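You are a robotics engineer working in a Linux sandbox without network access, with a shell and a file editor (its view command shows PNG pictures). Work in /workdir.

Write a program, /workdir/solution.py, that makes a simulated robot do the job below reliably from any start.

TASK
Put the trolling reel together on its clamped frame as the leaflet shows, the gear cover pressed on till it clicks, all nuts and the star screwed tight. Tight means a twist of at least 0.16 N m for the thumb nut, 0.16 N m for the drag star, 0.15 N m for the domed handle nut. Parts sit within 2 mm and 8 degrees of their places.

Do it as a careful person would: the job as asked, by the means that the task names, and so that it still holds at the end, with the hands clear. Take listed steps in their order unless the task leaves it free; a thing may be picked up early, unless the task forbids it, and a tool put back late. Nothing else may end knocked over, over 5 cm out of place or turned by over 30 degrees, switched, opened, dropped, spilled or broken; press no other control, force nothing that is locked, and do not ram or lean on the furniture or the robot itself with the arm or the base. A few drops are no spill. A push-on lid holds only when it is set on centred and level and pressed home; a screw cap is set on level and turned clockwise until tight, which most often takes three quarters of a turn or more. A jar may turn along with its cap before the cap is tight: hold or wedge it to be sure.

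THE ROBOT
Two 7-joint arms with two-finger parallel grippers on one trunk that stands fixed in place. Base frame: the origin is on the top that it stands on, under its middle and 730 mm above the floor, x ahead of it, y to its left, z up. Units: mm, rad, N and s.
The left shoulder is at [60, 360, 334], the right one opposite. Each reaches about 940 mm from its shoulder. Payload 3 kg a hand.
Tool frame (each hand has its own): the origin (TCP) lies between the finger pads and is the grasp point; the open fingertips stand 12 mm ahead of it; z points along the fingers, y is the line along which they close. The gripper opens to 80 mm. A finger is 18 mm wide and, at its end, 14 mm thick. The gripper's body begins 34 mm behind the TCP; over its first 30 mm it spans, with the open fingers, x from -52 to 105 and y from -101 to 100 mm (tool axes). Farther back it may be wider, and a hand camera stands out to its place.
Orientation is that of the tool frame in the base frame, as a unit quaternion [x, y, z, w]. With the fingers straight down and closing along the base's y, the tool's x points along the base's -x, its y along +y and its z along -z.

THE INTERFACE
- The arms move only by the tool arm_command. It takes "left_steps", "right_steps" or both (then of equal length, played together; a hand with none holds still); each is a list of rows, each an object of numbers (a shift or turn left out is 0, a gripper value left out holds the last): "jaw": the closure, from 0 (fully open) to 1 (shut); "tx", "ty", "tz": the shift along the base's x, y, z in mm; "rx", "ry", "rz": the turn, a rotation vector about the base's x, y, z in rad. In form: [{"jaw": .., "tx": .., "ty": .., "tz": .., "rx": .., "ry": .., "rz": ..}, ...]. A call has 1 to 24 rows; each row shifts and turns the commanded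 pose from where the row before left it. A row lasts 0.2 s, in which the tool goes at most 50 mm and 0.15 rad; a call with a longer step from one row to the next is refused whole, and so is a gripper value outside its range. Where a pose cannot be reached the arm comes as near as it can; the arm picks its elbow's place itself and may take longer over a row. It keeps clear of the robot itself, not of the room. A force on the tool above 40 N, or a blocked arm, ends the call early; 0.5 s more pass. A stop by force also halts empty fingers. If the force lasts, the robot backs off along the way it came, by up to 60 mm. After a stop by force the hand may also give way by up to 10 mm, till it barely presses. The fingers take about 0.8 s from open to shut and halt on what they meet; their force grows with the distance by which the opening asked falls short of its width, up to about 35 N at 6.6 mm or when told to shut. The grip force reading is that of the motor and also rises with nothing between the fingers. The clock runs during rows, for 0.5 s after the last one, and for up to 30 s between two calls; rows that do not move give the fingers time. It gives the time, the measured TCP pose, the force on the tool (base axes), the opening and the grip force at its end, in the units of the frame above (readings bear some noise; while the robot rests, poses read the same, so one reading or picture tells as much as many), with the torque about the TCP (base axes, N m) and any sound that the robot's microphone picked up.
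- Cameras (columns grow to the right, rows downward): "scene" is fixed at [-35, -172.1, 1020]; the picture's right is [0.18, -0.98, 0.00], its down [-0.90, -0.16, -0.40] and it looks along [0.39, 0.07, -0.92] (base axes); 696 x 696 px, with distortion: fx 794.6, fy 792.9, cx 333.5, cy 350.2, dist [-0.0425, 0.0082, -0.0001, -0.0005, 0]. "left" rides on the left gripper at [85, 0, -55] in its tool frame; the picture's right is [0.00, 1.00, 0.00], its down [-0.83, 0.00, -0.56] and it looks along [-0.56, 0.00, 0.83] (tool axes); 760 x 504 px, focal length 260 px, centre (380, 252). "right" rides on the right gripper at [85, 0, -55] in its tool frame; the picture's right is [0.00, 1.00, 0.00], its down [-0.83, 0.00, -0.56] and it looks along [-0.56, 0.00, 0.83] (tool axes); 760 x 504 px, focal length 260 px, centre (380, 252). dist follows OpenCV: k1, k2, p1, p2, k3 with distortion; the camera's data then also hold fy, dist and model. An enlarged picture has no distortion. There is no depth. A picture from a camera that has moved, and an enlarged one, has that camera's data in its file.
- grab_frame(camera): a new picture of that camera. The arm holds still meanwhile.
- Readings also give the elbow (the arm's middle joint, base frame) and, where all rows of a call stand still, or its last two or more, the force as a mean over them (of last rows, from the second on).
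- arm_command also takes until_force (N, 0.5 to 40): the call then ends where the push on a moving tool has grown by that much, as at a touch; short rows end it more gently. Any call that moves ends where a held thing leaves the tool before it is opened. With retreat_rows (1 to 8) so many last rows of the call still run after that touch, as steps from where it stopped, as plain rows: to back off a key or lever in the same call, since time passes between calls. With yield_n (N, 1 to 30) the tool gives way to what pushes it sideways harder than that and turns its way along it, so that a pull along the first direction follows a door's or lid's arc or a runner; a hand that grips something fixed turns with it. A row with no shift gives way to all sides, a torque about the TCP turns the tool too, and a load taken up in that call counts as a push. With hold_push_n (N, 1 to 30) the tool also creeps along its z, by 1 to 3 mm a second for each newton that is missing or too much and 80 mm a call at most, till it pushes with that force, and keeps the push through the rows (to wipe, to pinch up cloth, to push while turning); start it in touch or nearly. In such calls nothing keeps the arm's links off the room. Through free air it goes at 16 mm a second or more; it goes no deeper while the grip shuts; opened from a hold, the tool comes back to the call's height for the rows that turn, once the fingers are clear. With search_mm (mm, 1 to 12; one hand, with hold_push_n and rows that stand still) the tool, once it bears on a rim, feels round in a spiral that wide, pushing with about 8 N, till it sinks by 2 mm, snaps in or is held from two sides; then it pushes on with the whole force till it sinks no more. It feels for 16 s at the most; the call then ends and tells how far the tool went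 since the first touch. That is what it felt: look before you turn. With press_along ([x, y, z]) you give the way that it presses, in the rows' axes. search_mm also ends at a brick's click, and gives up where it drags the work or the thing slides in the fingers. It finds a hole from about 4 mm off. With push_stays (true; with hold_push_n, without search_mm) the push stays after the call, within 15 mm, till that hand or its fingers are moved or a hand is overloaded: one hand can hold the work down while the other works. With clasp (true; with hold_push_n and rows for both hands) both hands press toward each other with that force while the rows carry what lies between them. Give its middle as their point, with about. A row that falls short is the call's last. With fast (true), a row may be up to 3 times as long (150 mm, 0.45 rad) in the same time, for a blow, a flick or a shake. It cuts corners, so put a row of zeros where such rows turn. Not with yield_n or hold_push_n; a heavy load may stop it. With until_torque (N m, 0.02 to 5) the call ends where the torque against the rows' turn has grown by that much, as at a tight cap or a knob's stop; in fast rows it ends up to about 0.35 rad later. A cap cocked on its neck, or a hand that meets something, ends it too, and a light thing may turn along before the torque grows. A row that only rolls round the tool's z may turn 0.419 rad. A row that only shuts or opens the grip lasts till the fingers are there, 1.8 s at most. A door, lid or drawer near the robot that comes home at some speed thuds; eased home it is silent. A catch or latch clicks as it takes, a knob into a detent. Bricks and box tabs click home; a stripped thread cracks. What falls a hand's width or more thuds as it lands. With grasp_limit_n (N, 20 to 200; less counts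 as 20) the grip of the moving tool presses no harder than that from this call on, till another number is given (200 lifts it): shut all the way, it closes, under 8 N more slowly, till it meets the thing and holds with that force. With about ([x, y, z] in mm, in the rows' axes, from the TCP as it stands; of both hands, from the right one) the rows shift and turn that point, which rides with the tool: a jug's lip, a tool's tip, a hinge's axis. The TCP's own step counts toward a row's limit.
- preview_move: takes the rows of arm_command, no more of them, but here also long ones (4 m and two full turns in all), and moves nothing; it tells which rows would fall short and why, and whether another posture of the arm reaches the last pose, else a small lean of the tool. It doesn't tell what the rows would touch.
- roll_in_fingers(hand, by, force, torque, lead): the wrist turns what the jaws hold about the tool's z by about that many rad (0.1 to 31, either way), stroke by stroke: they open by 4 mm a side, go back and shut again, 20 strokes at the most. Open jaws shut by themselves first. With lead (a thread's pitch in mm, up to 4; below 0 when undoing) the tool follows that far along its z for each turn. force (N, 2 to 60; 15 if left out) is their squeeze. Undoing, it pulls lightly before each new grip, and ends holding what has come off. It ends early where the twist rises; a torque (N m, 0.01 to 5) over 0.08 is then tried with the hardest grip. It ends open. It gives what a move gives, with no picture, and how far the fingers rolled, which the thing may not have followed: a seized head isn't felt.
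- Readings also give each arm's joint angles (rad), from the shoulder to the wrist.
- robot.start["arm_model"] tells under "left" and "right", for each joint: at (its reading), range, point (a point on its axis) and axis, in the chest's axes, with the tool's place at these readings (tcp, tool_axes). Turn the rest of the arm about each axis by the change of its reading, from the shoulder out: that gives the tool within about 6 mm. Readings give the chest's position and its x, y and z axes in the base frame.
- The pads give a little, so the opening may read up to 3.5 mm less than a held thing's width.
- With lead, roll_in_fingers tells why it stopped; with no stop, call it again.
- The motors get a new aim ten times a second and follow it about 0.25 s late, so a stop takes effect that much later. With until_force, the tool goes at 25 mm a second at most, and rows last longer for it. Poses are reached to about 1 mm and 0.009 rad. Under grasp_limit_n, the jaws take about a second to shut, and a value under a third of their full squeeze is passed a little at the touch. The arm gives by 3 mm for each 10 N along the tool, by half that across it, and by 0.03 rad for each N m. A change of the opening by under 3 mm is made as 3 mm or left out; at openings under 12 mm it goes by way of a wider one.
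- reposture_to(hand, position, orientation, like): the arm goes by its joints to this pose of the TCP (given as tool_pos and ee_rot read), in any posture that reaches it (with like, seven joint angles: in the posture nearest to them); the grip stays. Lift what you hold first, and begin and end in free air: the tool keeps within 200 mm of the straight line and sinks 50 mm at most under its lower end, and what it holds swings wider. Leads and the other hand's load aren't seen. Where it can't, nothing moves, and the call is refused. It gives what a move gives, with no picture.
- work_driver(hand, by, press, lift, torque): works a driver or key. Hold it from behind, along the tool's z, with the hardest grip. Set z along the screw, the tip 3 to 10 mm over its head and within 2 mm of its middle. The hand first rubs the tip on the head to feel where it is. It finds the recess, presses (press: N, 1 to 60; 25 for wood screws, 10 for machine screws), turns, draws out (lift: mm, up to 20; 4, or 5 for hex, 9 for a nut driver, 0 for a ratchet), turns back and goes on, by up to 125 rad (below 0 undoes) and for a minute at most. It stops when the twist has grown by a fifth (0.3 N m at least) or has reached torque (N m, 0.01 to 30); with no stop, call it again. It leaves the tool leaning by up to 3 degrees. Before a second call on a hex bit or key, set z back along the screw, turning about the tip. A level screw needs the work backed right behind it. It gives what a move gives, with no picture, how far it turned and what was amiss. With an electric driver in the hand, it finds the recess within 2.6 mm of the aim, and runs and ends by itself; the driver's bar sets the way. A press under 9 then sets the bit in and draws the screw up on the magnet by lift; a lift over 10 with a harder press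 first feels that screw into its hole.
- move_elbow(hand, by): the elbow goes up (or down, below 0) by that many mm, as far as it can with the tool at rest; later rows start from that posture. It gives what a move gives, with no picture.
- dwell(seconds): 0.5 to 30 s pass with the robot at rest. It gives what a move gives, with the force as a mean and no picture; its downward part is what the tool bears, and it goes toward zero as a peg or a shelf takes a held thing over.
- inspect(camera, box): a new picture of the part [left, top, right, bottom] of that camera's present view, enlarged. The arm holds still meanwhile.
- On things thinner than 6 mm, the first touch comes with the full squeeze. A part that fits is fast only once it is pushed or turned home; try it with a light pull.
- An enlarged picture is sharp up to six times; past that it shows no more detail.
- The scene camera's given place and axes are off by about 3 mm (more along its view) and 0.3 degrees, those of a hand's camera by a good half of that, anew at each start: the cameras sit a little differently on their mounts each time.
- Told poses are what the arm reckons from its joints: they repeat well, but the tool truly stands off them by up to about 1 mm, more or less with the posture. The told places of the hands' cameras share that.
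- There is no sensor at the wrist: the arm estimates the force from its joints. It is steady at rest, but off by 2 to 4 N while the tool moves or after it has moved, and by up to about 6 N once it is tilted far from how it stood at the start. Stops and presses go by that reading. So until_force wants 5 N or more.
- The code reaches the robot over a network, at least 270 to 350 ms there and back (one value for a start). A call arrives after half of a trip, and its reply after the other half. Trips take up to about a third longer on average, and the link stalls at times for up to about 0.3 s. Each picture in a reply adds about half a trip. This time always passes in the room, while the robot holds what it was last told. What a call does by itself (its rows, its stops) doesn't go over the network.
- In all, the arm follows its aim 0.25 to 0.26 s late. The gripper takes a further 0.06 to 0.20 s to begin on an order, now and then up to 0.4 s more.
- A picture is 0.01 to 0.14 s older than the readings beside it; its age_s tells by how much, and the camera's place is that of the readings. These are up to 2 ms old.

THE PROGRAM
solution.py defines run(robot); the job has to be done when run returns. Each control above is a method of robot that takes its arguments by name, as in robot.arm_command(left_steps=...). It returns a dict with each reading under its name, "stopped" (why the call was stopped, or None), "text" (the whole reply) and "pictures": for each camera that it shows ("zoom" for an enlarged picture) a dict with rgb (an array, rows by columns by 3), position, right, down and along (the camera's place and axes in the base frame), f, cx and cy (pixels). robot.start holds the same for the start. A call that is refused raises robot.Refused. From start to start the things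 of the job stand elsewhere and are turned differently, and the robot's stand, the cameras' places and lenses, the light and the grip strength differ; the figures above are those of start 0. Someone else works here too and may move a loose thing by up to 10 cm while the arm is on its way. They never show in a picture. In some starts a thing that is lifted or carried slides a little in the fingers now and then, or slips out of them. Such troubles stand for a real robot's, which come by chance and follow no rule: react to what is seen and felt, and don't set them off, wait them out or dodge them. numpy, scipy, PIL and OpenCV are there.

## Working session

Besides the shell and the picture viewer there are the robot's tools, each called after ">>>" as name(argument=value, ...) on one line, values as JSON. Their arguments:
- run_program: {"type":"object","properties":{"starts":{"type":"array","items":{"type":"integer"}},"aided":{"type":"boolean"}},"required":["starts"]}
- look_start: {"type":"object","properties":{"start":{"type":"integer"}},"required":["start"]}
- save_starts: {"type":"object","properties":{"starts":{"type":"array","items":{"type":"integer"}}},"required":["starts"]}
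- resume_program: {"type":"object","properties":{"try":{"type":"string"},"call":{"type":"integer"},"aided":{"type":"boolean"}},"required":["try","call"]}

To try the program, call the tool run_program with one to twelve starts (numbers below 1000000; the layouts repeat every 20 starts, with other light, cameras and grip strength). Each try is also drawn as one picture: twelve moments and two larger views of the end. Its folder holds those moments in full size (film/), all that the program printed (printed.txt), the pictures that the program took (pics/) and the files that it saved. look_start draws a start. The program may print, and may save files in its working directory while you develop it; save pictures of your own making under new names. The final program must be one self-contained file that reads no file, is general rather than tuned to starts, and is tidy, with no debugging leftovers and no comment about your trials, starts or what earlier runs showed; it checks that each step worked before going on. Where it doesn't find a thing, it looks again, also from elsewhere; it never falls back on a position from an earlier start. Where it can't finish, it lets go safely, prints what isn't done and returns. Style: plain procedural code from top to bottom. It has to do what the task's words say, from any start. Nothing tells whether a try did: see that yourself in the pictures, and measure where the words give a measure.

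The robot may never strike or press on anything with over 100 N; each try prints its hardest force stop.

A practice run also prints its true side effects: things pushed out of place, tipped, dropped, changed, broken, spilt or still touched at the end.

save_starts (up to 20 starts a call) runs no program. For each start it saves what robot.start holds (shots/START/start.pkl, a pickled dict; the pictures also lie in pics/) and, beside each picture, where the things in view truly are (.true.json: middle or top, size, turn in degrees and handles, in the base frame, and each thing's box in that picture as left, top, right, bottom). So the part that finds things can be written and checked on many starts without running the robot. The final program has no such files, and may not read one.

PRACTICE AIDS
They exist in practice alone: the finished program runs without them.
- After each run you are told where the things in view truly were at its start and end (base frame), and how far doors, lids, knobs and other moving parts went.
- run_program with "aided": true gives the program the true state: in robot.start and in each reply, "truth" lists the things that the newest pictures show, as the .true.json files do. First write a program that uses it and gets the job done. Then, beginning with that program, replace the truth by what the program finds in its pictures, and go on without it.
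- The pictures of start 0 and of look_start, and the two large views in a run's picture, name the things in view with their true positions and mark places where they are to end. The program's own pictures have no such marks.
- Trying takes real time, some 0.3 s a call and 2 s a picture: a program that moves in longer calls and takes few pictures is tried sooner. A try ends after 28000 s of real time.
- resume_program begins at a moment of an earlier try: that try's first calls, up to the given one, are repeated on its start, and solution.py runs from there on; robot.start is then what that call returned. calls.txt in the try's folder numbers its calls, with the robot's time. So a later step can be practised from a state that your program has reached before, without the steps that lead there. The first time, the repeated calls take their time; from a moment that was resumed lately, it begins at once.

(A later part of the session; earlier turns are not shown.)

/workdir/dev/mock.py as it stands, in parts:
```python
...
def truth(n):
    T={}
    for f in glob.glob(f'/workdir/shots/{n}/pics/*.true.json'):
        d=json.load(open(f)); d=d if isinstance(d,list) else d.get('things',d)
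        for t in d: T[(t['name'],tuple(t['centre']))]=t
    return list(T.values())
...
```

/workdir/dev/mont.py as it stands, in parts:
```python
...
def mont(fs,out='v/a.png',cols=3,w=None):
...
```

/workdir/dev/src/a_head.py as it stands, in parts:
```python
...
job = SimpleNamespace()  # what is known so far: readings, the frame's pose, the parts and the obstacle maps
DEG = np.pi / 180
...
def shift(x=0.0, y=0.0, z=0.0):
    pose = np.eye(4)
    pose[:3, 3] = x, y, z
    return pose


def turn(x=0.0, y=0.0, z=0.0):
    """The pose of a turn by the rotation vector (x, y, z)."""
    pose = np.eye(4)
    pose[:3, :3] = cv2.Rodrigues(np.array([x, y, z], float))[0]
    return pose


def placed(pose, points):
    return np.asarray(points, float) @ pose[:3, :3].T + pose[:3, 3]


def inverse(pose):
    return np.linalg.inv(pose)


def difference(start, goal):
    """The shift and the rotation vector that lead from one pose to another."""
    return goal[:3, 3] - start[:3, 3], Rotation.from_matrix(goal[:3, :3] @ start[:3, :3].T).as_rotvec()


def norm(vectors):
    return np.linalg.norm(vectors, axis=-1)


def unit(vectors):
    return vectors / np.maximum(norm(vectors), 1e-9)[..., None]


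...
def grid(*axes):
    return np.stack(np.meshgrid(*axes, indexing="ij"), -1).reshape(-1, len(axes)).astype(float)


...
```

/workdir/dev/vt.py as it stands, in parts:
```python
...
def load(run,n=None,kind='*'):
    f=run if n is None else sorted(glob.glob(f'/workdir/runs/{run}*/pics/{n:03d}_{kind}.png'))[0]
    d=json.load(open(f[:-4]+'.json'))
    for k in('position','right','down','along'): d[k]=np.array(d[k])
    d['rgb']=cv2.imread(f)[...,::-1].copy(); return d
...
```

```bash
cd /workdir; cat dev/vt.py dev/mock.py dev/mont.py dev/lint.py; ls runs 2>/dev/null | head -60; ls shots | head -30
```

```text
import numpy as np,cv2,json,glob,pickle,sys
sys.path.insert(0,'/workdir/dev')
from mont import mont
def load(run,n=None,kind='*'):
    f=run if n is None else sorted(glob.glob(f'/workdir/runs/{run}*/pics/{n:03d}_{kind}.png'))[0]
    d=json.load(open(f[:-4]+'.json'))
    for k in('position','right','down','along'): d[k]=np.array(d[k])
    d['rgb']=cv2.imread(f)[...,::-1].copy(); return d
def proj(pic,P):
    d=np.asarray(P,float)-pic['position']
    z=d@pic['along']; x=d@pic['right']/z; y=d@pic['down']/z
    if 'dist' in pic:
        k1,k2,p1,p2,k3=pic['dist']; r=x*x+y*y; g=1+k1*r+k2*r*r
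        x,y=x*g+2*p1*x*y+p2*(r+2*x*x),y*g+p1*(r+2*y*y)+2*p2*x*y
    return np.stack([pic['cx']+pic['f']*x,pic['cy']+pic.get('fy',pic['f'])*y],-1)
def rect(pic,O,U,V,ur,vr,res,step=5,gamma=1,grid=True):
    O,U,V=map(lambda a:np.array(a,float),(O,U,V))
    u=np.arange(ur[0],ur[1],res);v=np.arange(vr[1],vr[0],-res)
    P=O+u[None,:,None]*U+v[:,None,None]*V
    m=(proj(pic,P)-0.5).astype(np.float32)
    im=cv2.remap(pic['rgb'],m[...,0],m[...,1],cv2.INTER_CUBIC)[...,::-1]
    im=np.ascontiguousarray((255*(im/255.)**gamma).astype(np.uint8))
    if not grid: return im
    ov=im.copy()
    for a in np.arange(np.ceil(ur[0]/step)*step,ur[1],step):
        x=int(round((a-ur[0])/res));cv2.line(ov,(x,0),(x,len(v)),(255,255,0),1)
    for a in np.arange(np.ceil(vr[0]/step)*step,vr[1],step):
        y=int(round((vr[1]-a)/res));cv2.line(ov,(0,y),(len(u),y),(255,255,0),1)
    im=cv2.addWeighted(im,.65,ov,.35,0)
    for a in np.arange(np.ceil(ur[0]/step/2)*step*2,ur[1],step*2):
        cv2.putText(im,f'{a:g}',(int((a-ur[0])/res)+1,12),0,.42,(0,255,0),1)
    for a in np.arange(np.ceil(vr[0]/step/2)*step*2,vr[1],step*2):
        cv2.putText(im,f'{a:g}',(1,int((vr[1]-a)/res)-2),0,.42,(0,255,0),1)
    return im
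def top(pic,c,z,rad,res=.1,**k): return rect(pic,[c[0],c[1],z],[0,-1,0],[1,0,0],(-rad,rad),(-rad,rad),res,**k)
def side(pic,c,w,zr,res=.1,**k):
    d=np.array([c[0],c[1],0])-pic['position'];d[2]=0;d/=np.linalg.norm(d)
    return rect(pic,[c[0],c[1],0],[d[1],-d[0],0],[0,0,1],(-w,w),zr,res,**k)
def ray(pic,uv):
    d=pic['along']+pic['right']*(uv[0]-pic['cx'])/pic['f']+pic['down']*(uv[1]-pic['cy'])/pic['f'];return d/np.linalg.norm(d)
def tri(obs):
    A=np.zeros((3,3));b=np.zeros(3)
    for p,uv in obs:
        d=ray(p,uv);M=np.eye(3)-np.outer(d,d);A+=M;b+=M@p['position']
    return np.linalg.solve(A,b)
"""kinematic stand-in for the robot: rows are followed exactly"""
import pickle,json,numpy as np,importlib.util,sys,glob
from scipy.spatial.transform import Rotation as Rot
def module(path='/workdir/solution.py'):
    sp=importlib.util.spec_from_file_location('sol',path);m=importlib.util.module_from_spec(sp);sp.loader.exec_module(m);return m
def truth(n):
    T={}
    for f in glob.glob(f'/workdir/shots/{n}/pics/*.true.json'):
        d=json.load(open(f)); d=d if isinstance(d,list) else d.get('things',d)
        for t in d: T[(t['name'],tuple(t['centre']))]=t
    return list(T.values())
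class Mock:
    class Refused(Exception): pass
    def __init__(s,n,m):
        s.start=pickle.load(open(f'/workdir/shots/{n}/start.pkl','rb'));s.start['truth']=truth(n);s.r=dict(s.start);s.m=m;s.calls=0
    def arm_command(s,**k):
        r=s.r=dict(s.r);s.calls+=1
        for h in('left','right'):
            rows=k.get(h+'_steps')
            if not rows: continue
            assert len(rows)<=24
            p=np.array(r[h+'_tool_pos'],float);R=Rot.from_quat(r[h+'_ee_rot'])
            for w in rows:
                d=np.array([w.get(a,0) for a in('tx','ty','tz')]);v=np.array([w.get(a,0) for a in('rx','ry','rz')])
                assert np.linalg.norm(d)<=50 and np.linalg.norm(v)<=.419
                p+=d;R=Rot.from_rotvec(v)*R
                if 'jaw' in w: r[h+'_grip_width']=80*(1-w['jaw'])
            r[h+'_tool_pos']=p;r[h+'_ee_rot']=R.as_quat();r['clock']=round(r['clock']+.2*len(rows)+.8,1)
            s.m.job.readings=r;r[h+'_joint angles']=s.m.postures([s.m.tool()])[0][0]
        return r
    def reposture_to(s,hand,position,orientation,like):
        r=s.r=dict(s.r);s.calls+=1;r['clock']=round(r['clock']+1+np.abs(like-r[hand+'_joint angles']).max()/.7,1)
        r[hand+'_tool_pos']=position;r[hand+'_ee_rot']=orientation;r[hand+'_joint angles']=like;return r
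    def inspect(s,**k): return {}
    def grab_frame(s,**k): return s.start
if __name__=='__main__':
    for n in sys.argv[1:]:
        m=module();m.run(Mock(int(n),m))
import sys,cv2,numpy as np,glob,os
def mont(fs,out='v/a.png',cols=3,w=None):
    ims=[]
    for f in fs:
        im=cv2.imread(f) if isinstance(f,str) else f.copy()
        if w: im=cv2.resize(im,(w,int(im.shape[0]*w/im.shape[1])),interpolation=cv2.INTER_AREA)
        if isinstance(f,str): cv2.putText(im,os.path.basename(f)[:-4],(3,16),0,0.55,(255,255,0),2)
        ims.append(im)
    H=max(i.shape[0] for i in ims);W=max(i.shape[1] for i in ims)
    cols=min(cols,len(ims));R=(len(ims)+cols-1)//cols
    o=np.zeros((R*H,cols*W,3),np.uint8)
    for k,i in enumerate(ims): o[k//cols*H:k//cols*H+i.shape[0],k%cols*W:k%cols*W+i.shape[1]]=i
    cv2.imwrite(out,o)
if __name__=='__main__':
    run=glob.glob(f'/workdir/runs/{sys.argv[1]}*')[0]; cols=int(sys.argv[2]); w=int(sys.argv[3]) or None
    fs=[]
    for a in sys.argv[4:]:
        if '-' in a:
            lo,hi=map(int,a.split('-')); fs+=[f for f in sorted(glob.glob(run+'/pics/*.png'),key=lambda f:int(os.path.basename(f).split('_')[0])) if lo<=int(os.path.basename(f).split('_')[0])<=hi]
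        else: fs+=sorted(glob.glob(run+f'/pics/{int(a):03d}_*.png'))
    print([os.path.basename(f) for f in fs]); mont(fs,'/workdir/v/a.png',cols,w)
"""report global names that are used but never defined"""
import sys,symtable,builtins
src=open(sys.argv[1] if len(sys.argv)>1 else 'solution.py').read()
top=symtable.symtable(src,'s','exec')
have={s.get_name() for s in top.get_symbols() if s.is_assigned() or s.is_imported() or s.is_namespace()}|set(dir(builtins))
used=set()
def walk(t):
    for s in t.get_symbols():
        if s.is_referenced() and (s.is_global() or t is top):
            used.add(s.get_name())
            if s.get_name() not in have: print('undefined',s.get_name(),'in',t.get_name())
    for c in t.get_children(): walk(c)
walk(top)
if len(sys.argv)>2: print('unused',sorted(have-set(dir(builtins))-used))
002_start0
003_start0
004_start16
005_start1
006_start1
007_start1
008_start1
009_start1
010_start1
011_start1
012_start1
013_start1
014_start1
015_start1
015_start17
015_start3
015_start6
016_start10
016_start11
016_start12
016_start13
016_start16
016_start17
016_start18
016_start19
016_start2
016_start5
016_start6
016_start9
0
1
10
11
12
13
14
15
16
17
18
19
2
3
4
5
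6
7
8
9
```

```bash
cd /workdir; python3 dev/mont.py 016_start9 3 640 0-9; ls runs/016_start9/pics | head -80 | tr '\n' ' '
```

```text
['000_scene.png', '000_left.png', '000_right.png', '004_zoom.png', '006_zoom.png', '009_zoom.png']
000_left.json 000_left.png 000_right.json 000_right.png 000_scene.json 000_scene.png 004_zoom.json 004_zoom.png 006_zoom.json 006_zoom.png 009_zoom.json 009_zoom.png 011_zoom.json 011_zoom.png 014_zoom.json 014_zoom.png 016_zoom.json 016_zoom.png 019_zoom.json 019_zoom.png 021_zoom.json 021_zoom.png 024_zoom.json 024_zoom.png 026_zoom.json 026_zoom.png 029_zoom.json 029_zoom.png 031_zoom.json 031_zoom.png 034_zoom.json 034_zoom.png 036_zoom.json 036_zoom.png 037_scene.json 037_scene.png 042_zoom.json 042_zoom.png 044_zoom.json 044_zoom.png 046_zoom.json 046_zoom.png 049_zoom.json 049_zoom.png 051_zoom.json 051_zoom.png 053_zoom.json 053_zoom.png 056_zoom.json 056_zoom.png 058_zoom.json 058_zoom.png 061_zoom.json 061_zoom.png 063_zoom.json 063_zoom.png 068_zoom.json 068_zoom.png 070_zoom.json 070_zoom.png 073_zoom.json 073_zoom.png 078_zoom.json 078_zoom.png 083_zoom.json 083_zoom.png 086_zoom.json 086_zoom.png 
```

View /workdir/v/a.png

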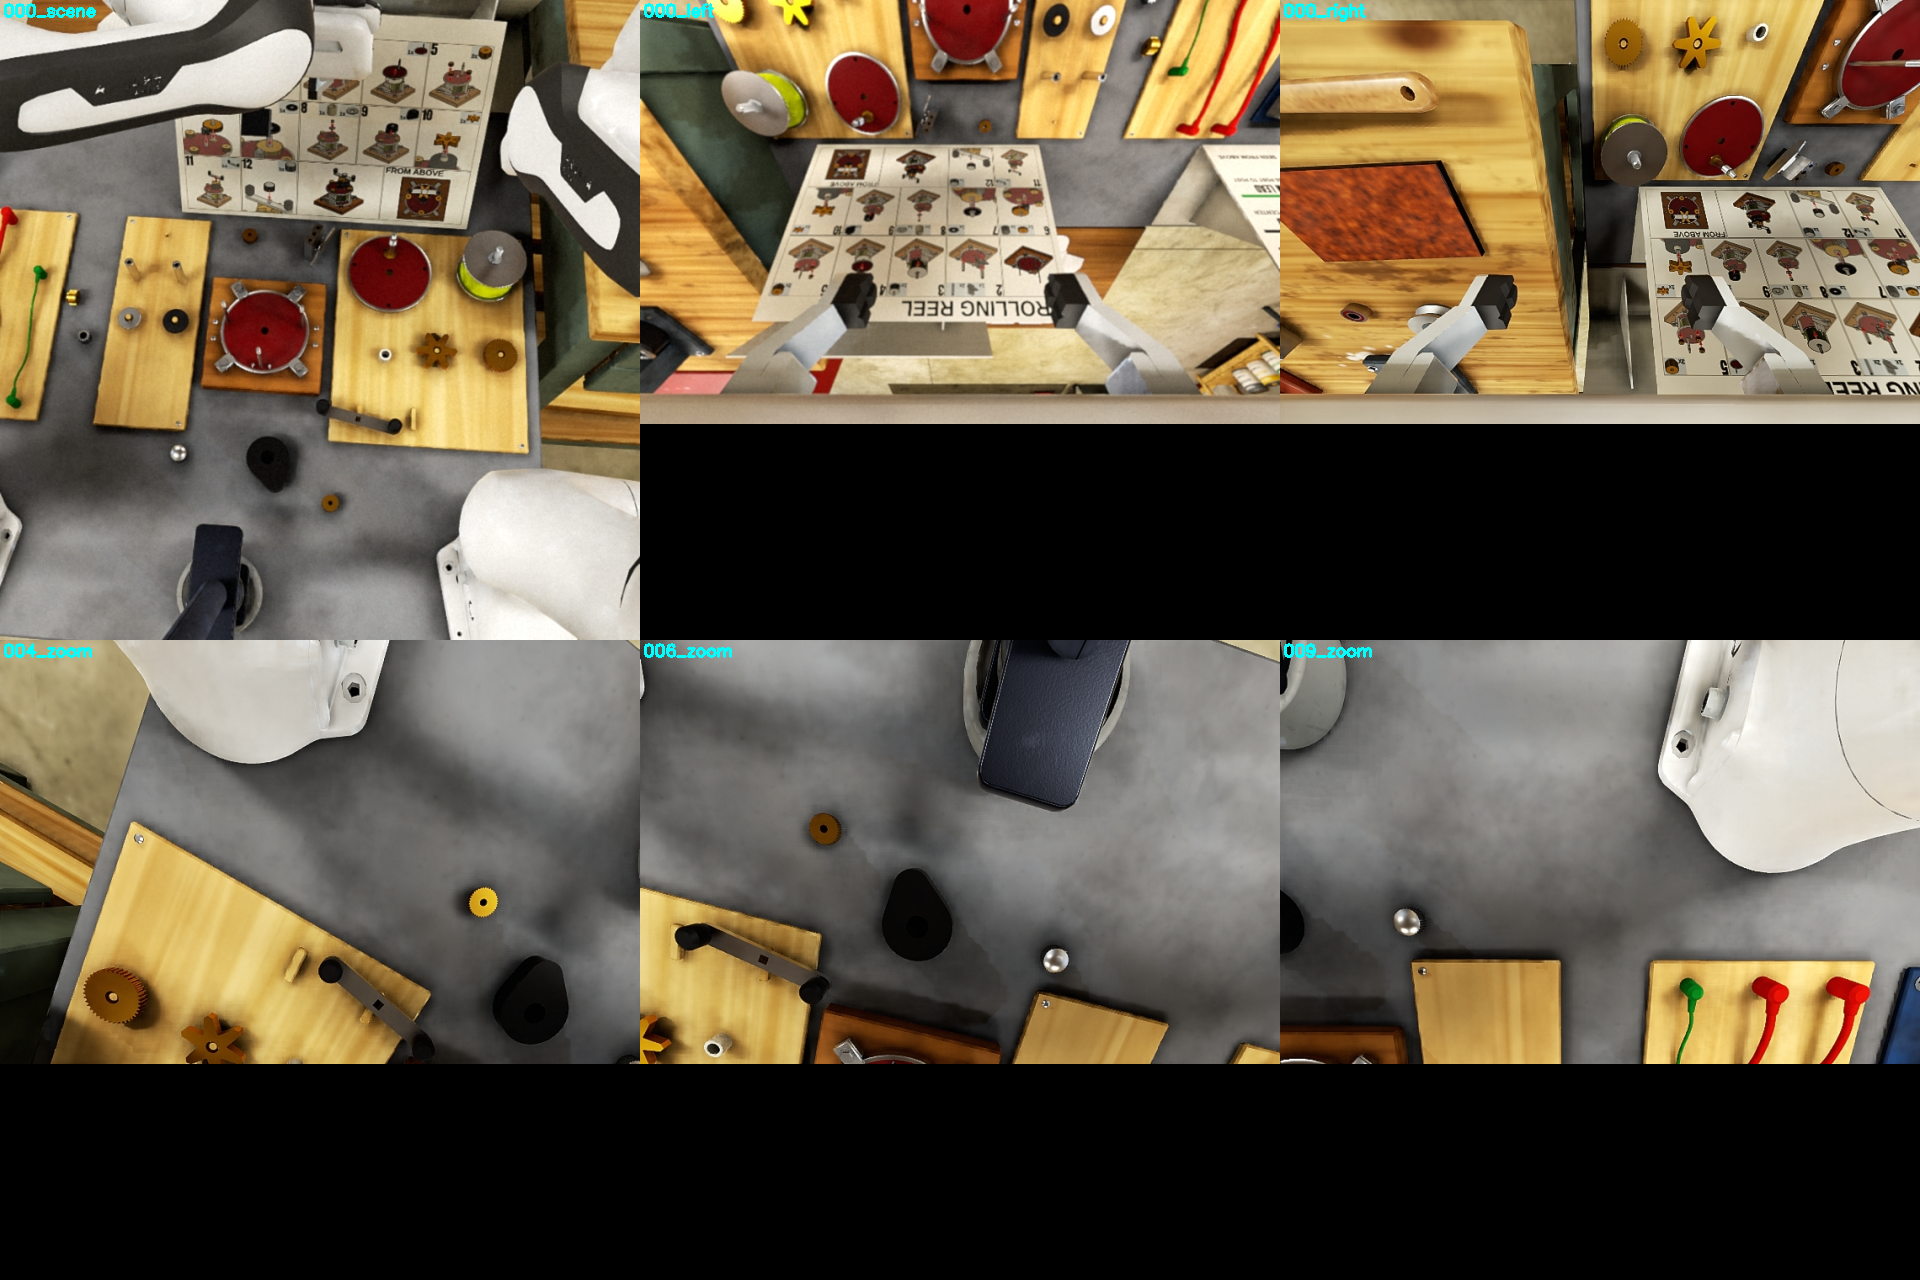

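```bash
cd /workdir; python3 dev/mont.py 016_start9 3 640 10-36; python3 - <<'E'
import sys;sys.path.insert(0,'dev')
from vt import *
for n in (4,11,26,31,42,44):
    p=load('016_start9',n);print(n,p['rgb'].shape,{k:(np.round(v,2) if k not in('rgb',) and not isinstance(v,str) else v) for k,v in p.items() if k!='rgb'})
from mock import truth
for t in truth(9): print({k:v for k,v in t.items() if k!='box'})
E
```

```text
['011_zoom.png', '014_zoom.png', '016_zoom.png', '019_zoom.png', '021_zoom.png', '024_zoom.png', '026_zoom.png', '029_zoom.png', '031_zoom.png', '034_zoom.png', '036_zoom.png']
4 (504, 760, 3) {'position': array([ 150.1, -207.6,  329.7]), 'right': array([-0.5 ,  0.87, -0.  ]), 'down': array([0.82, 0.47, 0.33]), 'along': array([ 0.29,  0.16, -0.94]), 'f': np.float64(467.3), 'cx': np.float64(443.0), 'cy': np.float64(453.6), 'age_s': np.float64(0.04)}
11 (504, 760, 3) {'position': array([299.5, 223.3, 328.9]), 'right': array([-0.,  1., -0.]), 'down': array([0.94, 0.  , 0.33]), 'along': array([ 0.33, -0.  , -0.94]), 'f': np.float64(467.3), 'cx': np.float64(378.2), 'cy': np.float64(415.8), 'age_s': np.float64(0.02)}
26 (504, 760, 3) {'position': array([285. , -92.3, 294.5]), 'right': array([-0.76,  0.64,  0.  ]), 'down': array([0.53, 0.63, 0.56]), 'along': array([ 0.36,  0.43, -0.83]), 'f': np.float64(603.0), 'cx': np.float64(389.3), 'cy': np.float64(422.7), 'age_s': np.float64(0.04)}
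31 (504, 760, 3) {'position': array([419.8,   2. , 194.4]), 'right': array([ 0.34, -0.94, -0.  ]), 'down': array([-0.78, -0.29,  0.56]), 'along': array([-0.53, -0.19, -0.83]), 'f': np.float64(443.6), 'cx': np.float64(332.2), 'cy': np.float64(281.9), 'age_s': np.float64(0.03)}
42 (504, 760, 3) {'position': array([353.4,  38.9, 143.9]), 'right': array([-0.71,  0.71,  0.  ]), 'down': array([0.59, 0.58, 0.56]), 'along': array([ 0.4 ,  0.4 , -0.83]), 'f': np.float64(556.8), 'cx': np.float64(383.2), 'cy': np.float64(231.6), 'age_s': np.float64(0.02)}
44 (504, 760, 3) {'position': array([393. ,  77.1, 193.6]), 'right': array([-0.71,  0.71,  0.  ]), 'down': array([0.59, 0.58, 0.56]), 'along': array([ 0.4 ,  0.4 , -0.83]), 'f': np.float64(523.4), 'cx': np.float64(382.0), 'cy': np.float64(508.0), 'age_s': np.float64(0.02)}
{'name': 'reel pillar', 'centre': [415.0, 100.0, 36.0], 'size': [12.0, 12.0, 56.0], 'yaw': -90.0, 'tilt': 0, 'foot_top_z': [8.0, 64.0]}
{'name': 'reel pillar', 'centre': [415.0, 165.0, 36.0], 'size': [12.0, 12.0, 56.0], 'yaw': -90.0, 'tilt': 0, 'foot_top_z': [8.0, 64.0]}
{'name': 'reel foot', 'centre': [476.0, -88.0, 28.0], 'size': [68.0, 22.0, 56.0], 'yaw': -26.0, 'tilt': 0, 'foot_top_z': [0.0, 56.0]}
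{'name': 'wound reel spool', 'centre': [450.0, -330.0, 56.0], 'size': [86.0, 86.0, 92.0], 'yaw': -90.0, 'tilt': 0, 'foot_top_z': [10.0, 102.0]}
{'name': 'reel head plate', 'centre': [445.0, -193.0, 43.0], 'size': [120.0, 120.0, 70.0], 'yaw': -90.0, 'tilt': 0, 'foot_top_z': [8.0, 78.0]}
{'name': 'small pinion', 'centre': [322.0, 226.0, 7.0], 'size': [16.0, 16.0, 14.0], 'yaw': 22.0, 'tilt': 0, 'foot_top_z': [0.0, 14.0]}
{'name': 'main gear', 'centre': [330.0, -347.0, 19.0], 'size': [43.0, 43.0, 10.0], 'yaw': -90.0, 'tilt': 0, 'foot_top_z': [14.0, 24.0]}
{'name': 'black drag washer', 'centre': [350.0, 100.0, 19.0], 'size': [36.0, 36.0, 3.0], 'yaw': -90.0, 'tilt': 0, 'foot_top_z': [17.0, 20.0]}
{'name': 'steel washer', 'centre': [350.0, 165.0, 18.0], 'size': [32.0, 32.0, 2.0], 'yaw': -90.0, 'tilt': 0, 'foot_top_z': [17.0, 20.0]}
{'name': 'white spacer sleeve', 'centre': [319.0, -190.0, 16.0], 'size': [16.0, 16.0, 16.0], 'yaw': -12.0, 'tilt': 0, 'foot_top_z': [8.0, 24.0]}
{'name': 'reel handle', 'centre': [228.0, -157.0, 31.0], 'size': [113.0, 17.0, 30.0], 'yaw': -102.0, 'tilt': 0, 'foot_top_z': [16.0, 46.0]}
{'name': 'thumb nut', 'centre': [379.0, 251.0, 11.0], 'size': [22.0, 22.0, 14.0], 'yaw': -1.0, 'tilt': 90, 'foot_top_z': [-3.0, 24.0]}
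{'name': 'thumb nut', 'centre': [492.0, 11.0, 7.0], 'size': [22.0, 22.0, 14.0], 'yaw': 159.0, 'tilt': 0, 'foot_top_z': [0.0, 14.0]}
{'name': 'thumb nut', 'centre': [118.0, -127.0, 7.0], 'size': [22.0, 22.0, 14.0], 'yaw': 32.0, 'tilt': 0, 'foot_top_z': [0.0, 14.0]}
{'name': 'gear cover', 'centre': [162.0, -46.0, 12.0], 'size': [55.0, 71.0, 24.0], 'yaw': -69.0, 'tilt': 0, 'foot_top_z': [0.0, 24.0]}
{'name': 'drag star', 'centre': [330.0, -260.0, 19.0], 'size': [56.0, 48.0, 10.0], 'yaw': -90.0, 'tilt': 0, 'foot_top_z': [14.0, 24.0]}
```

View /workdir/v/a.png

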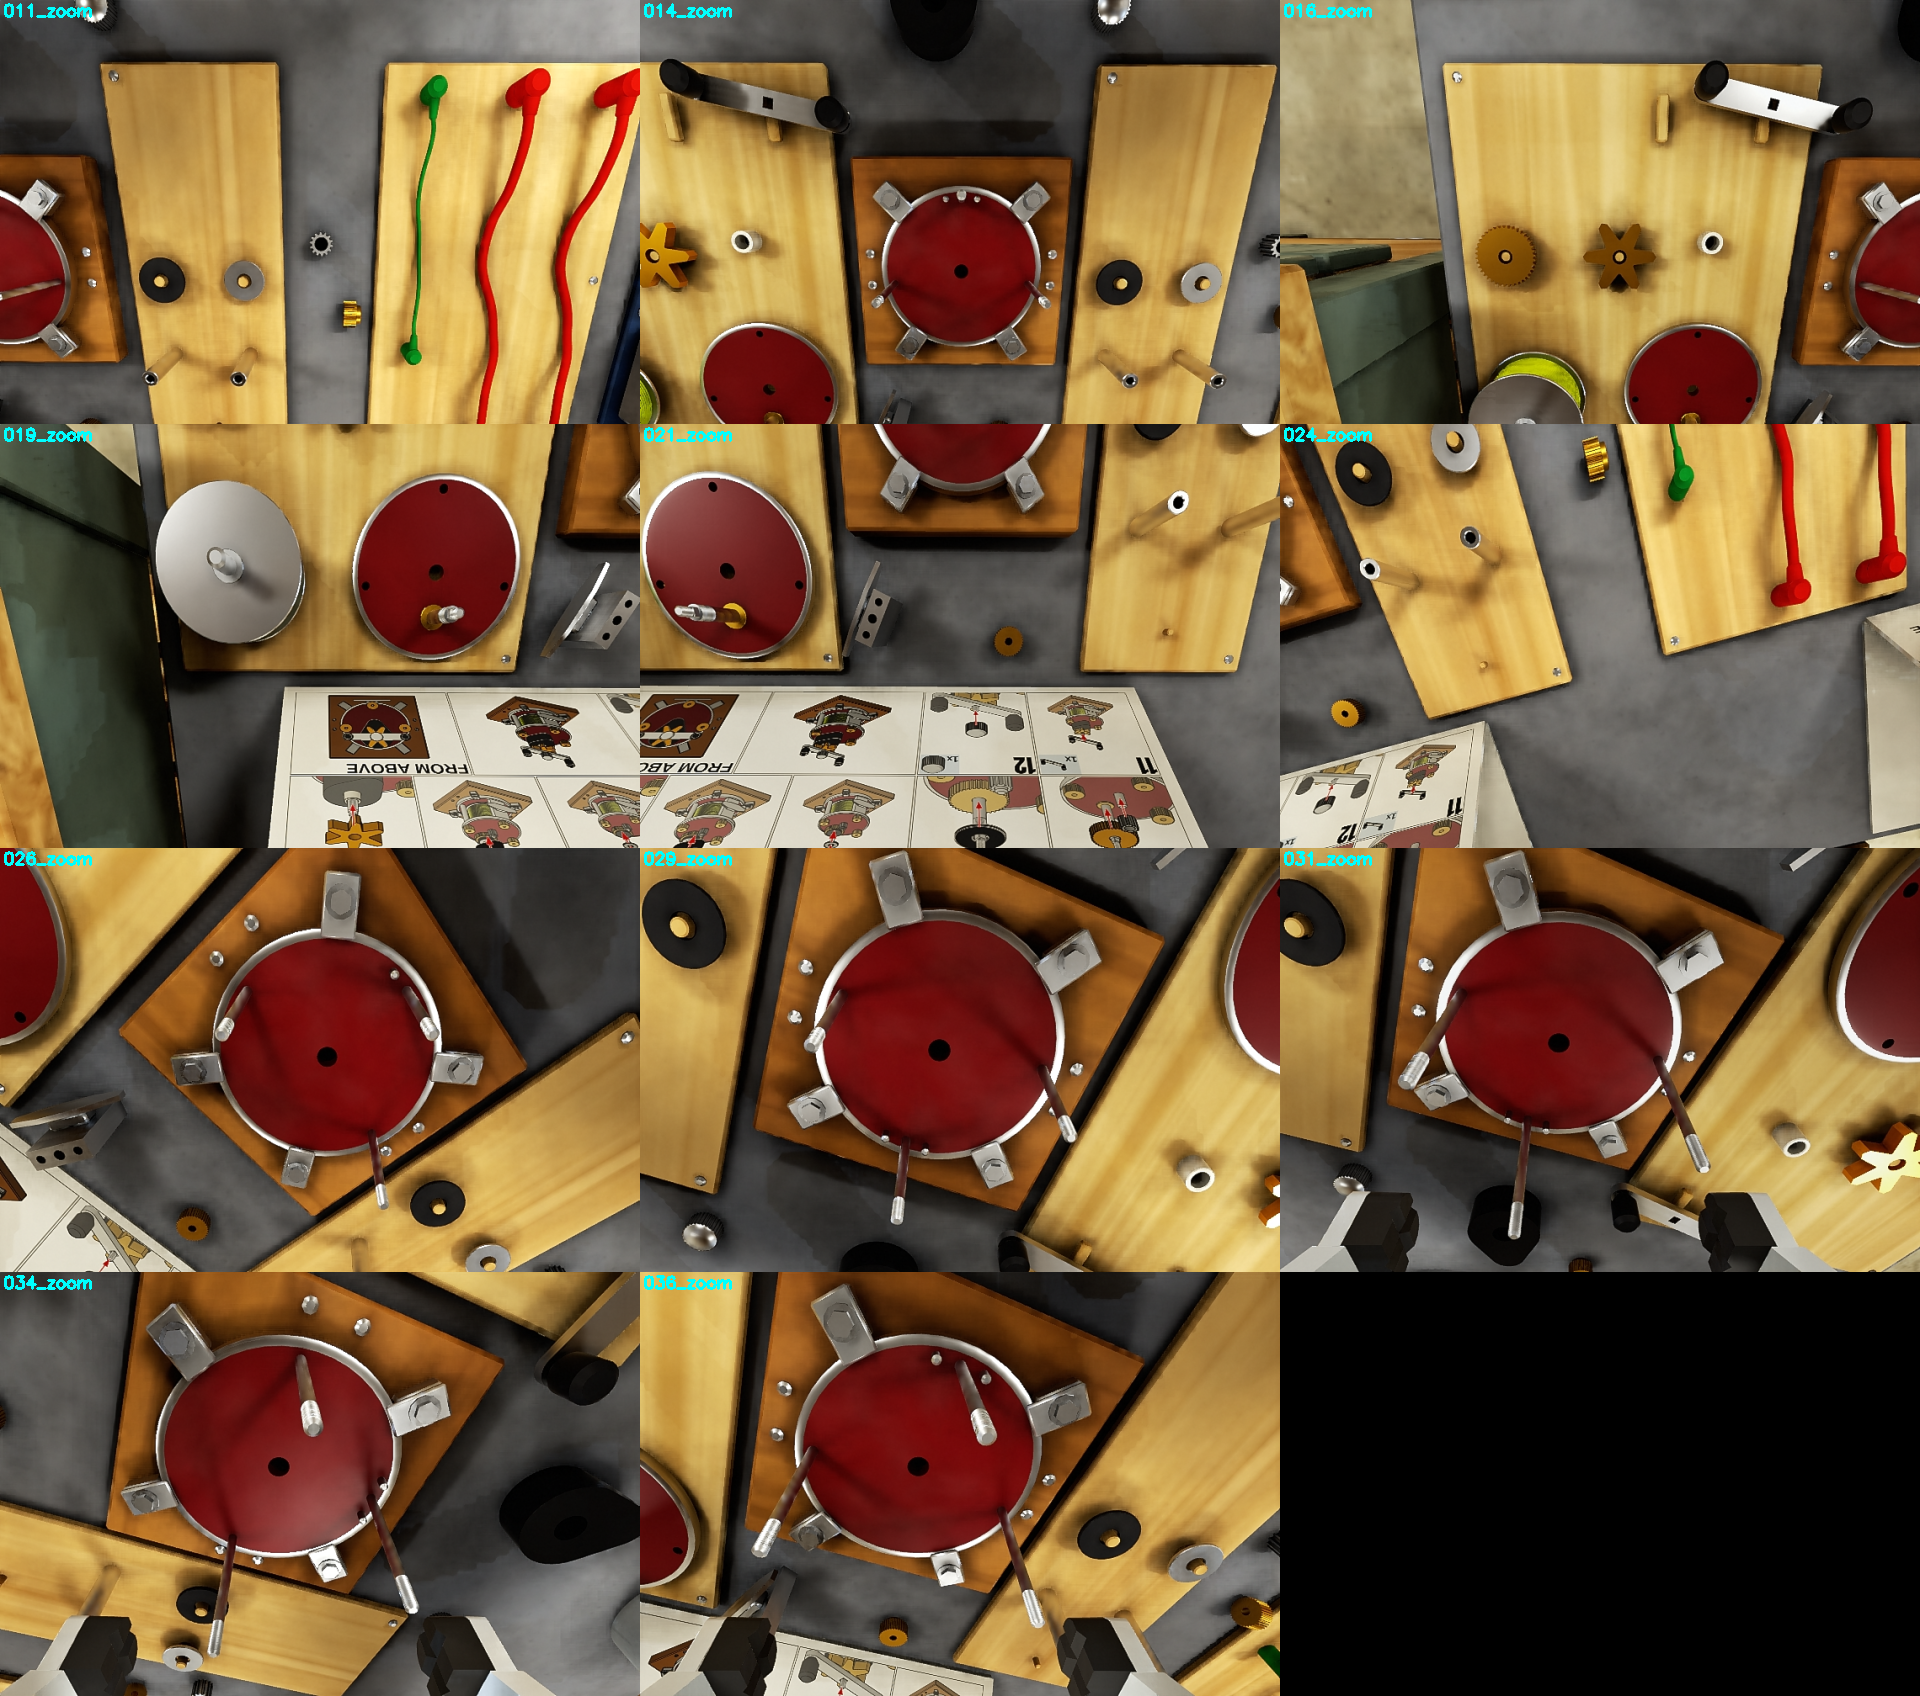

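```bash
cd /workdir; cat > dev/src/b_shapes.py <<'E'


# ---------------------------------------------------------------------------------------------------- shapes

def circle(radius, x=0.0, y=0.0):
    angles = np.linspace(0, 2 * np.pi, 4 * int(np.clip(radius, 5, 20)), endpoint=False)
    return np.c_[x + radius * np.cos(angles), y + radius * np.sin(angles)]


def oblong(left, right, front, back):
    return np.array([[left, front], [right, front], [right, back], [left, back]], float)


def repeated(corners, count):
    """An outline made of the same corners all the way round."""
    return np.vstack([np.dot(corners, turn(z=-2 * np.pi * step / count)[:2, :2]) for step in range(count)])


def hull(*outlines):
    return cv2.convexHull(np.vstack(outlines).astype(np.float32))[:, 0].astype(float)


def prism(low, high, *outlines, pose=np.eye(4)):
    """A block between two heights, with its edges and points on its skin. Outlines after the first are holes."""
    box = np.array([[*outlines[0].min(0), low], [*outlines[0].max(0), high]])
    mask = np.zeros((4 * np.ptp(box, axis=0)[:2] + 2).astype(int), np.uint8)
    cv2.fillPoly(mask, [np.rint(4 * (outline - box[0, :2]))[:, ::-1].astype(np.int32) for outline in outlines], 1)
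    up, edges = np.array([0, 0, 1.0]), []  # an edge point is its place, its direction and the normals of two faces
    spacing = np.clip(np.ptp(box, axis=0).max() / 16, 1.5, 4)
    for number, outline in enumerate(outlines):
        corners = np.c_[outline, np.zeros(len(outline))]
        sides = np.roll(corners, -1, 0) - corners
        normals = unit(np.cross(sides, up)) * (-1 if number else 1)
        for corner, side, normal, previous in zip(corners, sides, normals, np.roll(normals, 1, 0)):
            for share in shares(norm(side), spacing):
                edges += [[corner + share * side + z * up, unit(side), normal, way * up] for z, way in ((low, -1), (high, 1))]
            edges += [[corner + (low + share * (high - low)) * up, up, normal, previous] for share in shares(high - low, spacing)]
    edges = np.array(edges) @ pose[:3, :3].T
    edges[:, 0] += pose[:3, 3]
    faces = grid(*[np.arange(1, size, 8) for size in mask.shape]).astype(int)
    faces = faces[mask[tuple(faces.T)] > 0] / 4 + box[0, :2]
    skin = [edges[:, 0]] + [placed(pose, np.c_[faces, np.full(len(faces), z)]) for z in (low, high)]
    return SimpleNamespace(edges=edges, skin=np.vstack(skin), box=box, into=inverse(pose),
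                           mask=cv2.erode(mask, np.ones((3, 3)), borderValue=0))


def shares(length, spacing):
    count = max(1, round(length / spacing))
    return (np.arange(count) + 0.5) / count


def thinned(points, spacing):
    return points[np.unique(np.rint(points / spacing), axis=0, return_index=True)[1]]


def solid(*prisms):
    skin = thinned(np.vstack([block.skin for block in prisms]), 1.5)
    middle = (skin.min(0) + skin.max(0)) / 2
    return SimpleNamespace(prisms=prisms, edges=np.vstack([block.edges for block in prisms]), skin=skin,
                           middle=middle, radius=norm(skin - middle).max())


def hidden(shape, points, eye):
    """Which of the points the shape hides from the eye, all in the shape's own frame."""
    covered = np.zeros(len(points), bool)
    for block in shape.prisms:
        starts = placed(block.into, points)
        rays = placed(block.into, eye) - starts + 1e-6
        reach = (block.box[:, None] + [[[0.2]], [[-0.2]]] - starts) / rays
        enter, leave = reach.min(0).max(1).clip(0), reach.max(0).min(1).clip(None, 1)
        hit = enter < leave
        if hit.any():
            inside = starts[hit, :2] + rays[hit, :2] * np.linspace(enter[hit], leave[hit], 9)[..., None]
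            index = np.rint(4 * (inside - block.box[0, :2])).astype(int)
            covered[hit] |= block.mask[index[..., 0], index[..., 1]].any(0)
    return covered


def seen_edges(shape, eye):
    """The shape's creases and outlines that show from the eye."""
    points, _, first, second = shape.edges.transpose(1, 0, 2)
    facing = [((eye - points) * normal).sum(1) > 0 for normal in (first, second)]
    edges = shape.edges[np.where((first * second).sum(1) < 0.85, facing[0] | facing[1], facing[0] ^ facing[1])]
    return edges[~hidden(shape, edges[:, 0], eye)]


# Each part has its origin under its hole and is turned as in the finished reel.
RODS = [(-51.0, 0.0), (8.86, 50.23), (8.86, -50.23)]
SHAFT = (30.0, 0.0)
BLADE = np.array([(15, 19), (34, 24), (34, 32), (15, 37), (-15, 37), (-34, 32), (-34, 24), (-15, 19)], float)
SIDEWAYS = turn(z=np.pi / 2) @ turn(x=np.pi / 2)
SHAPES = {
    "frame": solid(prism(29.9, 30, circle(57), circle(5.3)), prism(22, 30, circle(60)),
                   *[prism(30, 103, circle(2.5, *rod)) for rod in RODS],
                   *[prism(30, 38, circle(2, -51, y)) for y in (-11, 11)]),
    "foot": solid(prism(0, 56, oblong(-5.8, 5.8, -17, 17), circle(2.9), circle(2.4, 0, 11), circle(2.4, 0, -11)),
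                  prism(20, 36, oblong(-13.3, -5.8, -12, 12)), prism(-16.3, -13.3, BLADE, pose=SIDEWAYS)),
    "pillar": solid(prism(0, 56, circle(6), circle(2.9))),
    "spool": solid(prism(0, 10, circle(5)), prism(10, 13, circle(43)), prism(13, 59, circle(38.5)),
                   prism(59, 62, circle(43)), prism(62, 63.5, circle(9)), prism(63.5, 92, circle(5))),
    "head plate": solid(prism(0, 8, circle(60), circle(5.3), *[circle(2.9, *rod) for rod in RODS]),
                        prism(7.9, 8, circle(57), circle(56.9)[:0] if False else circle(6)[:0]) if False else prism(8, 9.5, circle(9, *SHAFT)),
                        prism(9.5, 54, circle(5, *SHAFT)), prism(54, 70, circle(3.1, *SHAFT))),
    "thumb nut": solid(prism(0, 4, circle(7), circle(2.9)), prism(4, 14, circle(11), circle(2.9))),
    "main gear": solid(prism(0, 10, circle(22), circle(5.3))),
    "pinion": solid(prism(0, 14, repeated([(7.2, -1.1), (9.3, -0.5), (9.3, 0.5), (7.2, 1.1)], 14), circle(5.3))),
    "black washer": solid(prism(0, 3, circle(18), circle(5.3))),
    "steel washer": solid(prism(0, 2.5, circle(16), circle(5.3))),
    "sleeve": solid(prism(0, 16, circle(8), circle(5.3))),
    "cover": solid(prism(0, 24, hull(circle(27.3), circle(14, -30)), circle(8.5))),
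    "star": solid(prism(0, 10, repeated([(11, -6.3), (28, -2.5), (28, 2.5)], 6), circle(5.3))),
    "handle": solid(prism(0, 5, hull(circle(8, 0, 48), circle(8, 0, -48)), oblong(-3.4, 3.4, -3.4, 3.4)),
                    *[prism(5, 30, circle(8.5, 0, y)) for y in (-48, 48)]),
    "domed nut": solid(prism(0, 12, circle(11))),
}
E
python3 - <<'E'
s=open('/workdir/dev/src/b_shapes.py').read()
s=s.replace("prism(7.9, 8, circle(57), circle(56.9)[:0] if False else circle(6)[:0]) if False else ","")
open('/workdir/dev/src/b_shapes.py','w').write(s)
E
cat > dev/src/c_fit.py <<'E'


# ---------------------------------------------------------------------------------------------------- pictures

BRIGHTNESS = np.log(np.arange(256, dtype=np.float32) + 16)


def view_of(picture, camera):
    """A picture with its camera's told pose. The camera's name picks the correction of that pose."""
    pose = shift(*picture["position"])
    pose[:3, :3] = Rotation.from_matrix(np.transpose([picture[axis] for axis in ("right", "down", "along")])).as_matrix()
    levels = [np.ascontiguousarray(picture["rgb"], np.uint8)]
    for _ in range(3):
        levels.append(cv2.pyrDown(levels[-1]))
    return SimpleNamespace(told=pose, camera=camera, f=picture["f"], centre=np.array([picture["cx"], picture["cy"]]) - 0.5,
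                           levels=levels, size=np.array(levels[0].shape[1::-1]), blockers=[])


def eye_of(view):
    return view.told @ job.mounts[view.camera]


def pixels(view, local):
    """Where points in the camera's frame lie in the picture."""
    return view.centre + view.f * local[..., :2] / np.maximum(local[..., 2:], 1)


def in_picture(view, spots, border=3):
    return ((spots > border) & (spots < view.size - border)).all(-1)


def colours(view, spots, level=0):
    return cv2.remap(view.levels[level], (spots / 2 ** level).astype(np.float32), None, cv2.INTER_LINEAR,
                     borderMode=cv2.BORDER_REPLICATE)


def edges_in(view, shape, pose, others=()):
    """The shape's edges that a view shows. Others are pairs of a shape and its pose that may be in the way."""
    eye = eye_of(view)
    edges = seen_edges(shape, placed(inverse(pose), eye[:3, 3]))
    edges = edges[in_picture(view, pixels(view, placed(inverse(eye) @ pose, edges[:, 0])))]
    for other, place in [*others, *view.blockers]:
        edges = edges[~hidden(other, placed(inverse(place) @ pose, edges[:, 0]), placed(inverse(place), eye[:3, 3]))]
    return edges


def probe(view, pose, edges, reach):
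    """Looks for the picture's edges across those of the model, up to the reach.

    Gives the edge points in the camera's frame, the way along which each one crosses its edge, the offsets in mm
    that were tried and how much of an edge lies at each.
    """
    into = inverse(eye_of(view)) @ pose
    local = placed(into, edges[:, 0])
    spots = pixels(view, local)
    along = unit(pixels(view, local + 0.1 * edges[:, 1] @ into[:3, :3].T) - spots)
    across = along[:, ::-1] * [1, -1]
    grain = np.median(local[:, 2]) / view.f
    step = max(reach / grain / 6, 0.7)
    level = int(np.clip(np.log2(step) + 0.3, 0, 3))
    count = int(np.ceil(reach / grain / step)) + 2
    offsets = step * np.arange(-count, count + 1)
    lines = spots[:, None] + offsets[:, None] * across[:, None]
    sides = [BRIGHTNESS[colours(view, lines + side * max(step, 1.2) * along[:, None], level)] for side in (-1, 0, 1)]
    profile = sum(sides) / 3
    strength = norm(profile[:, 2:] - profile[:, :-2]) - 0.7 * norm(sides[2] - sides[0])[:, 1:-1]
    ways = np.c_[across, -(across * local[:, :2]).sum(1) / local[:, 2]]
    return local, ways, offsets[1:-1] * local[:, 2:] / view.f, strength.clip(0)


def peaks(offsets, strength):
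    """The places of the strength's peaks between the samples and their worth from 0 to 1; 0 where there is none."""
    before, middle, after = strength[:, :-2], strength[:, 1:-1], strength[:, 2:]
    nudge = 0.5 * (after - before) / np.maximum(2 * middle - before - after, 1e-6)
    worth = np.where((middle >= before) & (middle > after), middle ** 2 / (middle ** 2 + 0.18 ** 2), 0)
    return offsets[:, 1:-1] + nudge.clip(-1, 1) * (offsets[:, 1:2] - offsets[:, :1]), worth


def match(view, pose, edges, slack):
    """How well the edges lie on those of the picture, from 0 to 1."""
    places, worth = peaks(*probe(view, pose, edges, 2 * slack)[2:])
    return (worth * np.exp(-0.5 * (places / slack) ** 2)).max(1).mean()


def fit(shape, pose, views, spread, reaches, others=(), axes=np.eye(3), mount=False):
    """Moves the shape till its edges lie on those of the views, and gives that pose and how sure each way of it is.

    The spread tells how far the pose may be off along and about the axes. With mount, the camera's own place on
    the hand is corrected too.
    """
    firmness = 1 / np.r_[spread, np.array([2, 2, 2, 0.005, 0.005, 0.005]) if mount else np.full(6, 1e-6)] ** 2
    total = np.zeros(12)
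    for reach in reaches:
        shown = [(view, edges_in(view, shape, pose, others)) for view in views]
        for _ in range(3):
            normal, pull, middle = np.diag(firmness), -firmness * total, placed(pose, shape.middle)
            for view, edges in [pair for pair in shown if len(pair[1]) > 5]:
                local, ways, offsets, strength = probe(view, pose, edges, reach)
                places, worth = peaks(offsets, strength)
                worth *= np.exp(-(places / reach) ** 2)
                rows, best = np.arange(len(edges)), worth.argmax(1)
                misses, eye = places[rows, best], eye_of(view)
                weights = worth[rows, best] / (1 + (3 * misses / reach) ** 2) * 60 / max(len(edges), 60) / (0.3 * reach) ** 2
                turned = ways @ eye[:3, :3].T
                slopes = np.c_[turned @ axes, np.cross(placed(eye, local) - middle, turned) @ axes, -ways, -np.cross(local, ways)]
                normal += slopes.T @ (slopes * weights[:, None])
                pull += slopes.T @ (weights * misses)
            step = np.linalg.solve(normal, pull)
            total += step
            pose = shift(*(middle + axes @ step[:3])) @ turn(*(axes @ step[3:6])) @ shift(*-middle) @ pose
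            if mount:
                job.mounts[views[0].camera] = job.mounts[views[0].camera] @ shift(*step[6:9]) @ turn(*step[9:])
    return pose
E
cat > dev/V.py <<'E'
"""dev helpers: loads the source pieces as one module"""
import sys,glob,json,types,cv2,numpy as np,os,time
sys.path.insert(0,'/workdir/dev')
import vt,mock
from mont import mont
S=types.ModuleType('S')
for f in sorted(glob.glob('/workdir/dev/src/*.py')): exec(compile(open(f).read(),f,'exec'),S.__dict__)
globals().update({k:v for k,v in S.__dict__.items() if not k.startswith('__')})
np.set_printoptions(precision=2,suppress=True,linewidth=170)
job.mounts={k:np.eye(4) for k in('left','right','scene')}
NAMES={'reel pillar':'pillar','reel foot':'foot','wound reel spool':'spool','reel head plate':'head plate','small pinion':'pinion','main gear':'main gear','black drag washer':'black washer','steel washer':'steel washer','white spacer sleeve':'sleeve','reel handle':'handle','thumb nut':'thumb nut','gear cover':'cover','drag star':'star','domed handle nut':'domed nut'}
FY={3:-225,13:-225,6:-425,10:-425}
RUNS={int(d.split('start')[1]):d for d in sorted(glob.glob('/workdir/runs/01[56]_*'))}
def zooms(d):
    fs=sorted(glob.glob(d+'/pics/*_zoom.png'),key=lambda f:int(os.path.basename(f).split('_')[0]))
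    out=[]
    for f in fs:
        v=view_of(vt.load(f),'right');v.name=os.path.basename(f)[:-9];out.append(v)
    return out
def true_parts(n):
    out=[]
    for t in mock.truth(n):
        if t['name'] in NAMES:
            k=NAMES[t['name']];yaw=(t['yaw']+90)*DEG
            if k=='cover': yaw=(t['yaw']+90)*DEG
            out.append(SimpleNamespace(kind=k,centre=np.array(t['centre']),tilt=t['tilt'],pose=shift(*t['centre'])@turn(z=yaw)@shift(*-SHAPES[k].middle)))
    return out
def overlay(view,shape,pose,size=400,pad=8,others=(),gamma=.7,text='',col=(0,255,0)):
    into=inverse(eye_of(view))@pose
    u=pixels(view,placed(into,shape.skin));c=(u.min(0)+u.max(0))/2;h=np.ptp(u,axis=0).max()/2*1.15+pad
    s=size/2/h;M=np.array([[s,0,size/2-s*c[0]],[0,s,size/2-s*c[1]]])
    im=cv2.warpAffine(view.levels[0][...,::-1],M,(size,size),flags=cv2.INTER_CUBIC)
    im=(255*(im/255.)**gamma).astype(np.uint8)
    e=edges_in(view,shape,pose,others)
    for p in pixels(view,placed(into,e[:,0])):
        cv2.circle(im,tuple(np.rint((M@[*p,1])*8).astype(int)),9,col,-1,cv2.LINE_AA,3)
    cv2.putText(im,text,(2,14),0,.5,(255,255,0),1)
    return im
def calibrated(n):
    Z=zooms(RUNS[n]);job.mounts['right']=np.eye(4)
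    job.frame=fit(SHAPES['frame'],shift(340,FY.get(n,-25),0),Z[9:14],[5,5,1,.003,.003,.05],(6,3,1.5,.8,.6),mount=True)
    return Z
E
cat > dev/t1.py <<'E'
from V import *
for n in sorted(RUNS):
    t=time.time();Z=calibrated(n)
    m=job.mounts['right']
    print(n,len(Z),job.frame[:3,3],difference(np.eye(4),job.frame)[1]/DEG,'mount',m[:3,3],difference(np.eye(4),m)[1]/DEG,np.array([match(v,job.frame,edges_in(v,SHAPES['frame'],job.frame),.4) for v in Z[9:14]]),'%.1fs'%(time.time()-t))
    if n==9: mont([overlay(v,SHAPES['frame'],job.frame,640) for v in Z[11:14]],'/workdir/v/a.png',3)
E
cd dev; python3 t1.py
```

```text
1 14 [338.39 -23.6    0.35] [-0.05  0.02 -0.08] mount [-0.05 -1.23  0.85] [-0.13  0.17  0.13] [0.38 0.34 0.38 0.41 0.44] 0.6s
2 36 [339.86 -26.73  -0.06] [-0.03  0.    0.19] mount [-0.38  1.03  0.71] [-0.05 -0.    0.02] [0.64 0.58 0.54 0.57 0.61] 1.1s
3 14 [ 340.62 -226.24   -0.16] [-0.03 -0.06 -0.08] mount [ 0.62 -0.22 -1.15] [-0.18 -0.14 -0.08] [0.43 0.39 0.4  0.41 0.49] 0.5s
5 32 [339.67 -23.59   0.21] [ 0.01 -0.05  0.21] mount [-1.11 -0.52  0.83] [ 0.02 -0.1  -0.03] [0.6  0.57 0.53 0.58 0.59] 0.9s
6 24 [ 339.   -424.62    0.37] [-0.03 -0.01  0.18] mount [ 0.61 -1.53  0.94] [-0.01  0.01 -0.02] [0.61 0.52 0.52 0.54 0.56] 0.7s
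9 30 [339.44 -26.51  -0.32] [ 0.01  0.04 -0.02] mount [ 0.55 -0.17 -1.2 ] [ 0.2  -0.08 -0.07] [0.63 0.6  0.56 0.58 0.61] 0.8s
10 31 [ 339.72 -426.29   -0.29] [-0.   -0.09 -0.11] mount [-0.64  0.56 -1.01] [-0.1   0.01  0.04] [0.63 0.51 0.52 0.53 0.58] 0.9s
11 31 [339.46 -22.36  -0.36] [0.09 0.05 0.18] mount [-0.24  0.88 -1.47] [0.14 0.04 0.04] [0.66 0.6  0.56 0.6  0.64] 0.9s
12 28 [339.31 -23.17   0.17] [-0.02 -0.05  0.06] mount [ 1.   -0.49  0.44] [0.1  0.06 0.01] [0.65 0.6  0.57 0.61 0.64] 0.8s
13 34 [ 340.71 -224.32   -0.31] [ 0.   -0.02  0.22] mount [ 0.27  0.62 -0.66] [0.13 0.02 0.03] [0.58 0.53 0.5  0.5  0.62] 0.9s
16 31 [340.21 -26.34   0.5 ] [-0.1   0.07  0.09] mount [-0.38 -1.59  1.83] [-0.26  0.03  0.05] [0.64 0.61 0.57 0.59 0.65] 0.9s
17 32 [338.9  -24.42   0.08] [-0.1   0.06 -0.1 ] mount [-0.54  1.35  1.35] [ 0.04 -0.07 -0.09] [0.62 0.59 0.61 0.61 0.65] 1.0s
18 32 [341.23 -24.94  -0.11] [-0.09  0.03  0.16] mount [1.27 1.24 0.36] [-0.2   0.03 -0.03] [0.46 0.46 0.44 0.46 0.51] 0.9s
19 29 [339.92 -26.37   0.24] [-0.11  0.06 -0.03] mount [-0.41 -0.4   0.77] [-0.07 -0.05 -0.03] [0.48 0.42 0.41 0.47 0.51] 0.9s
```

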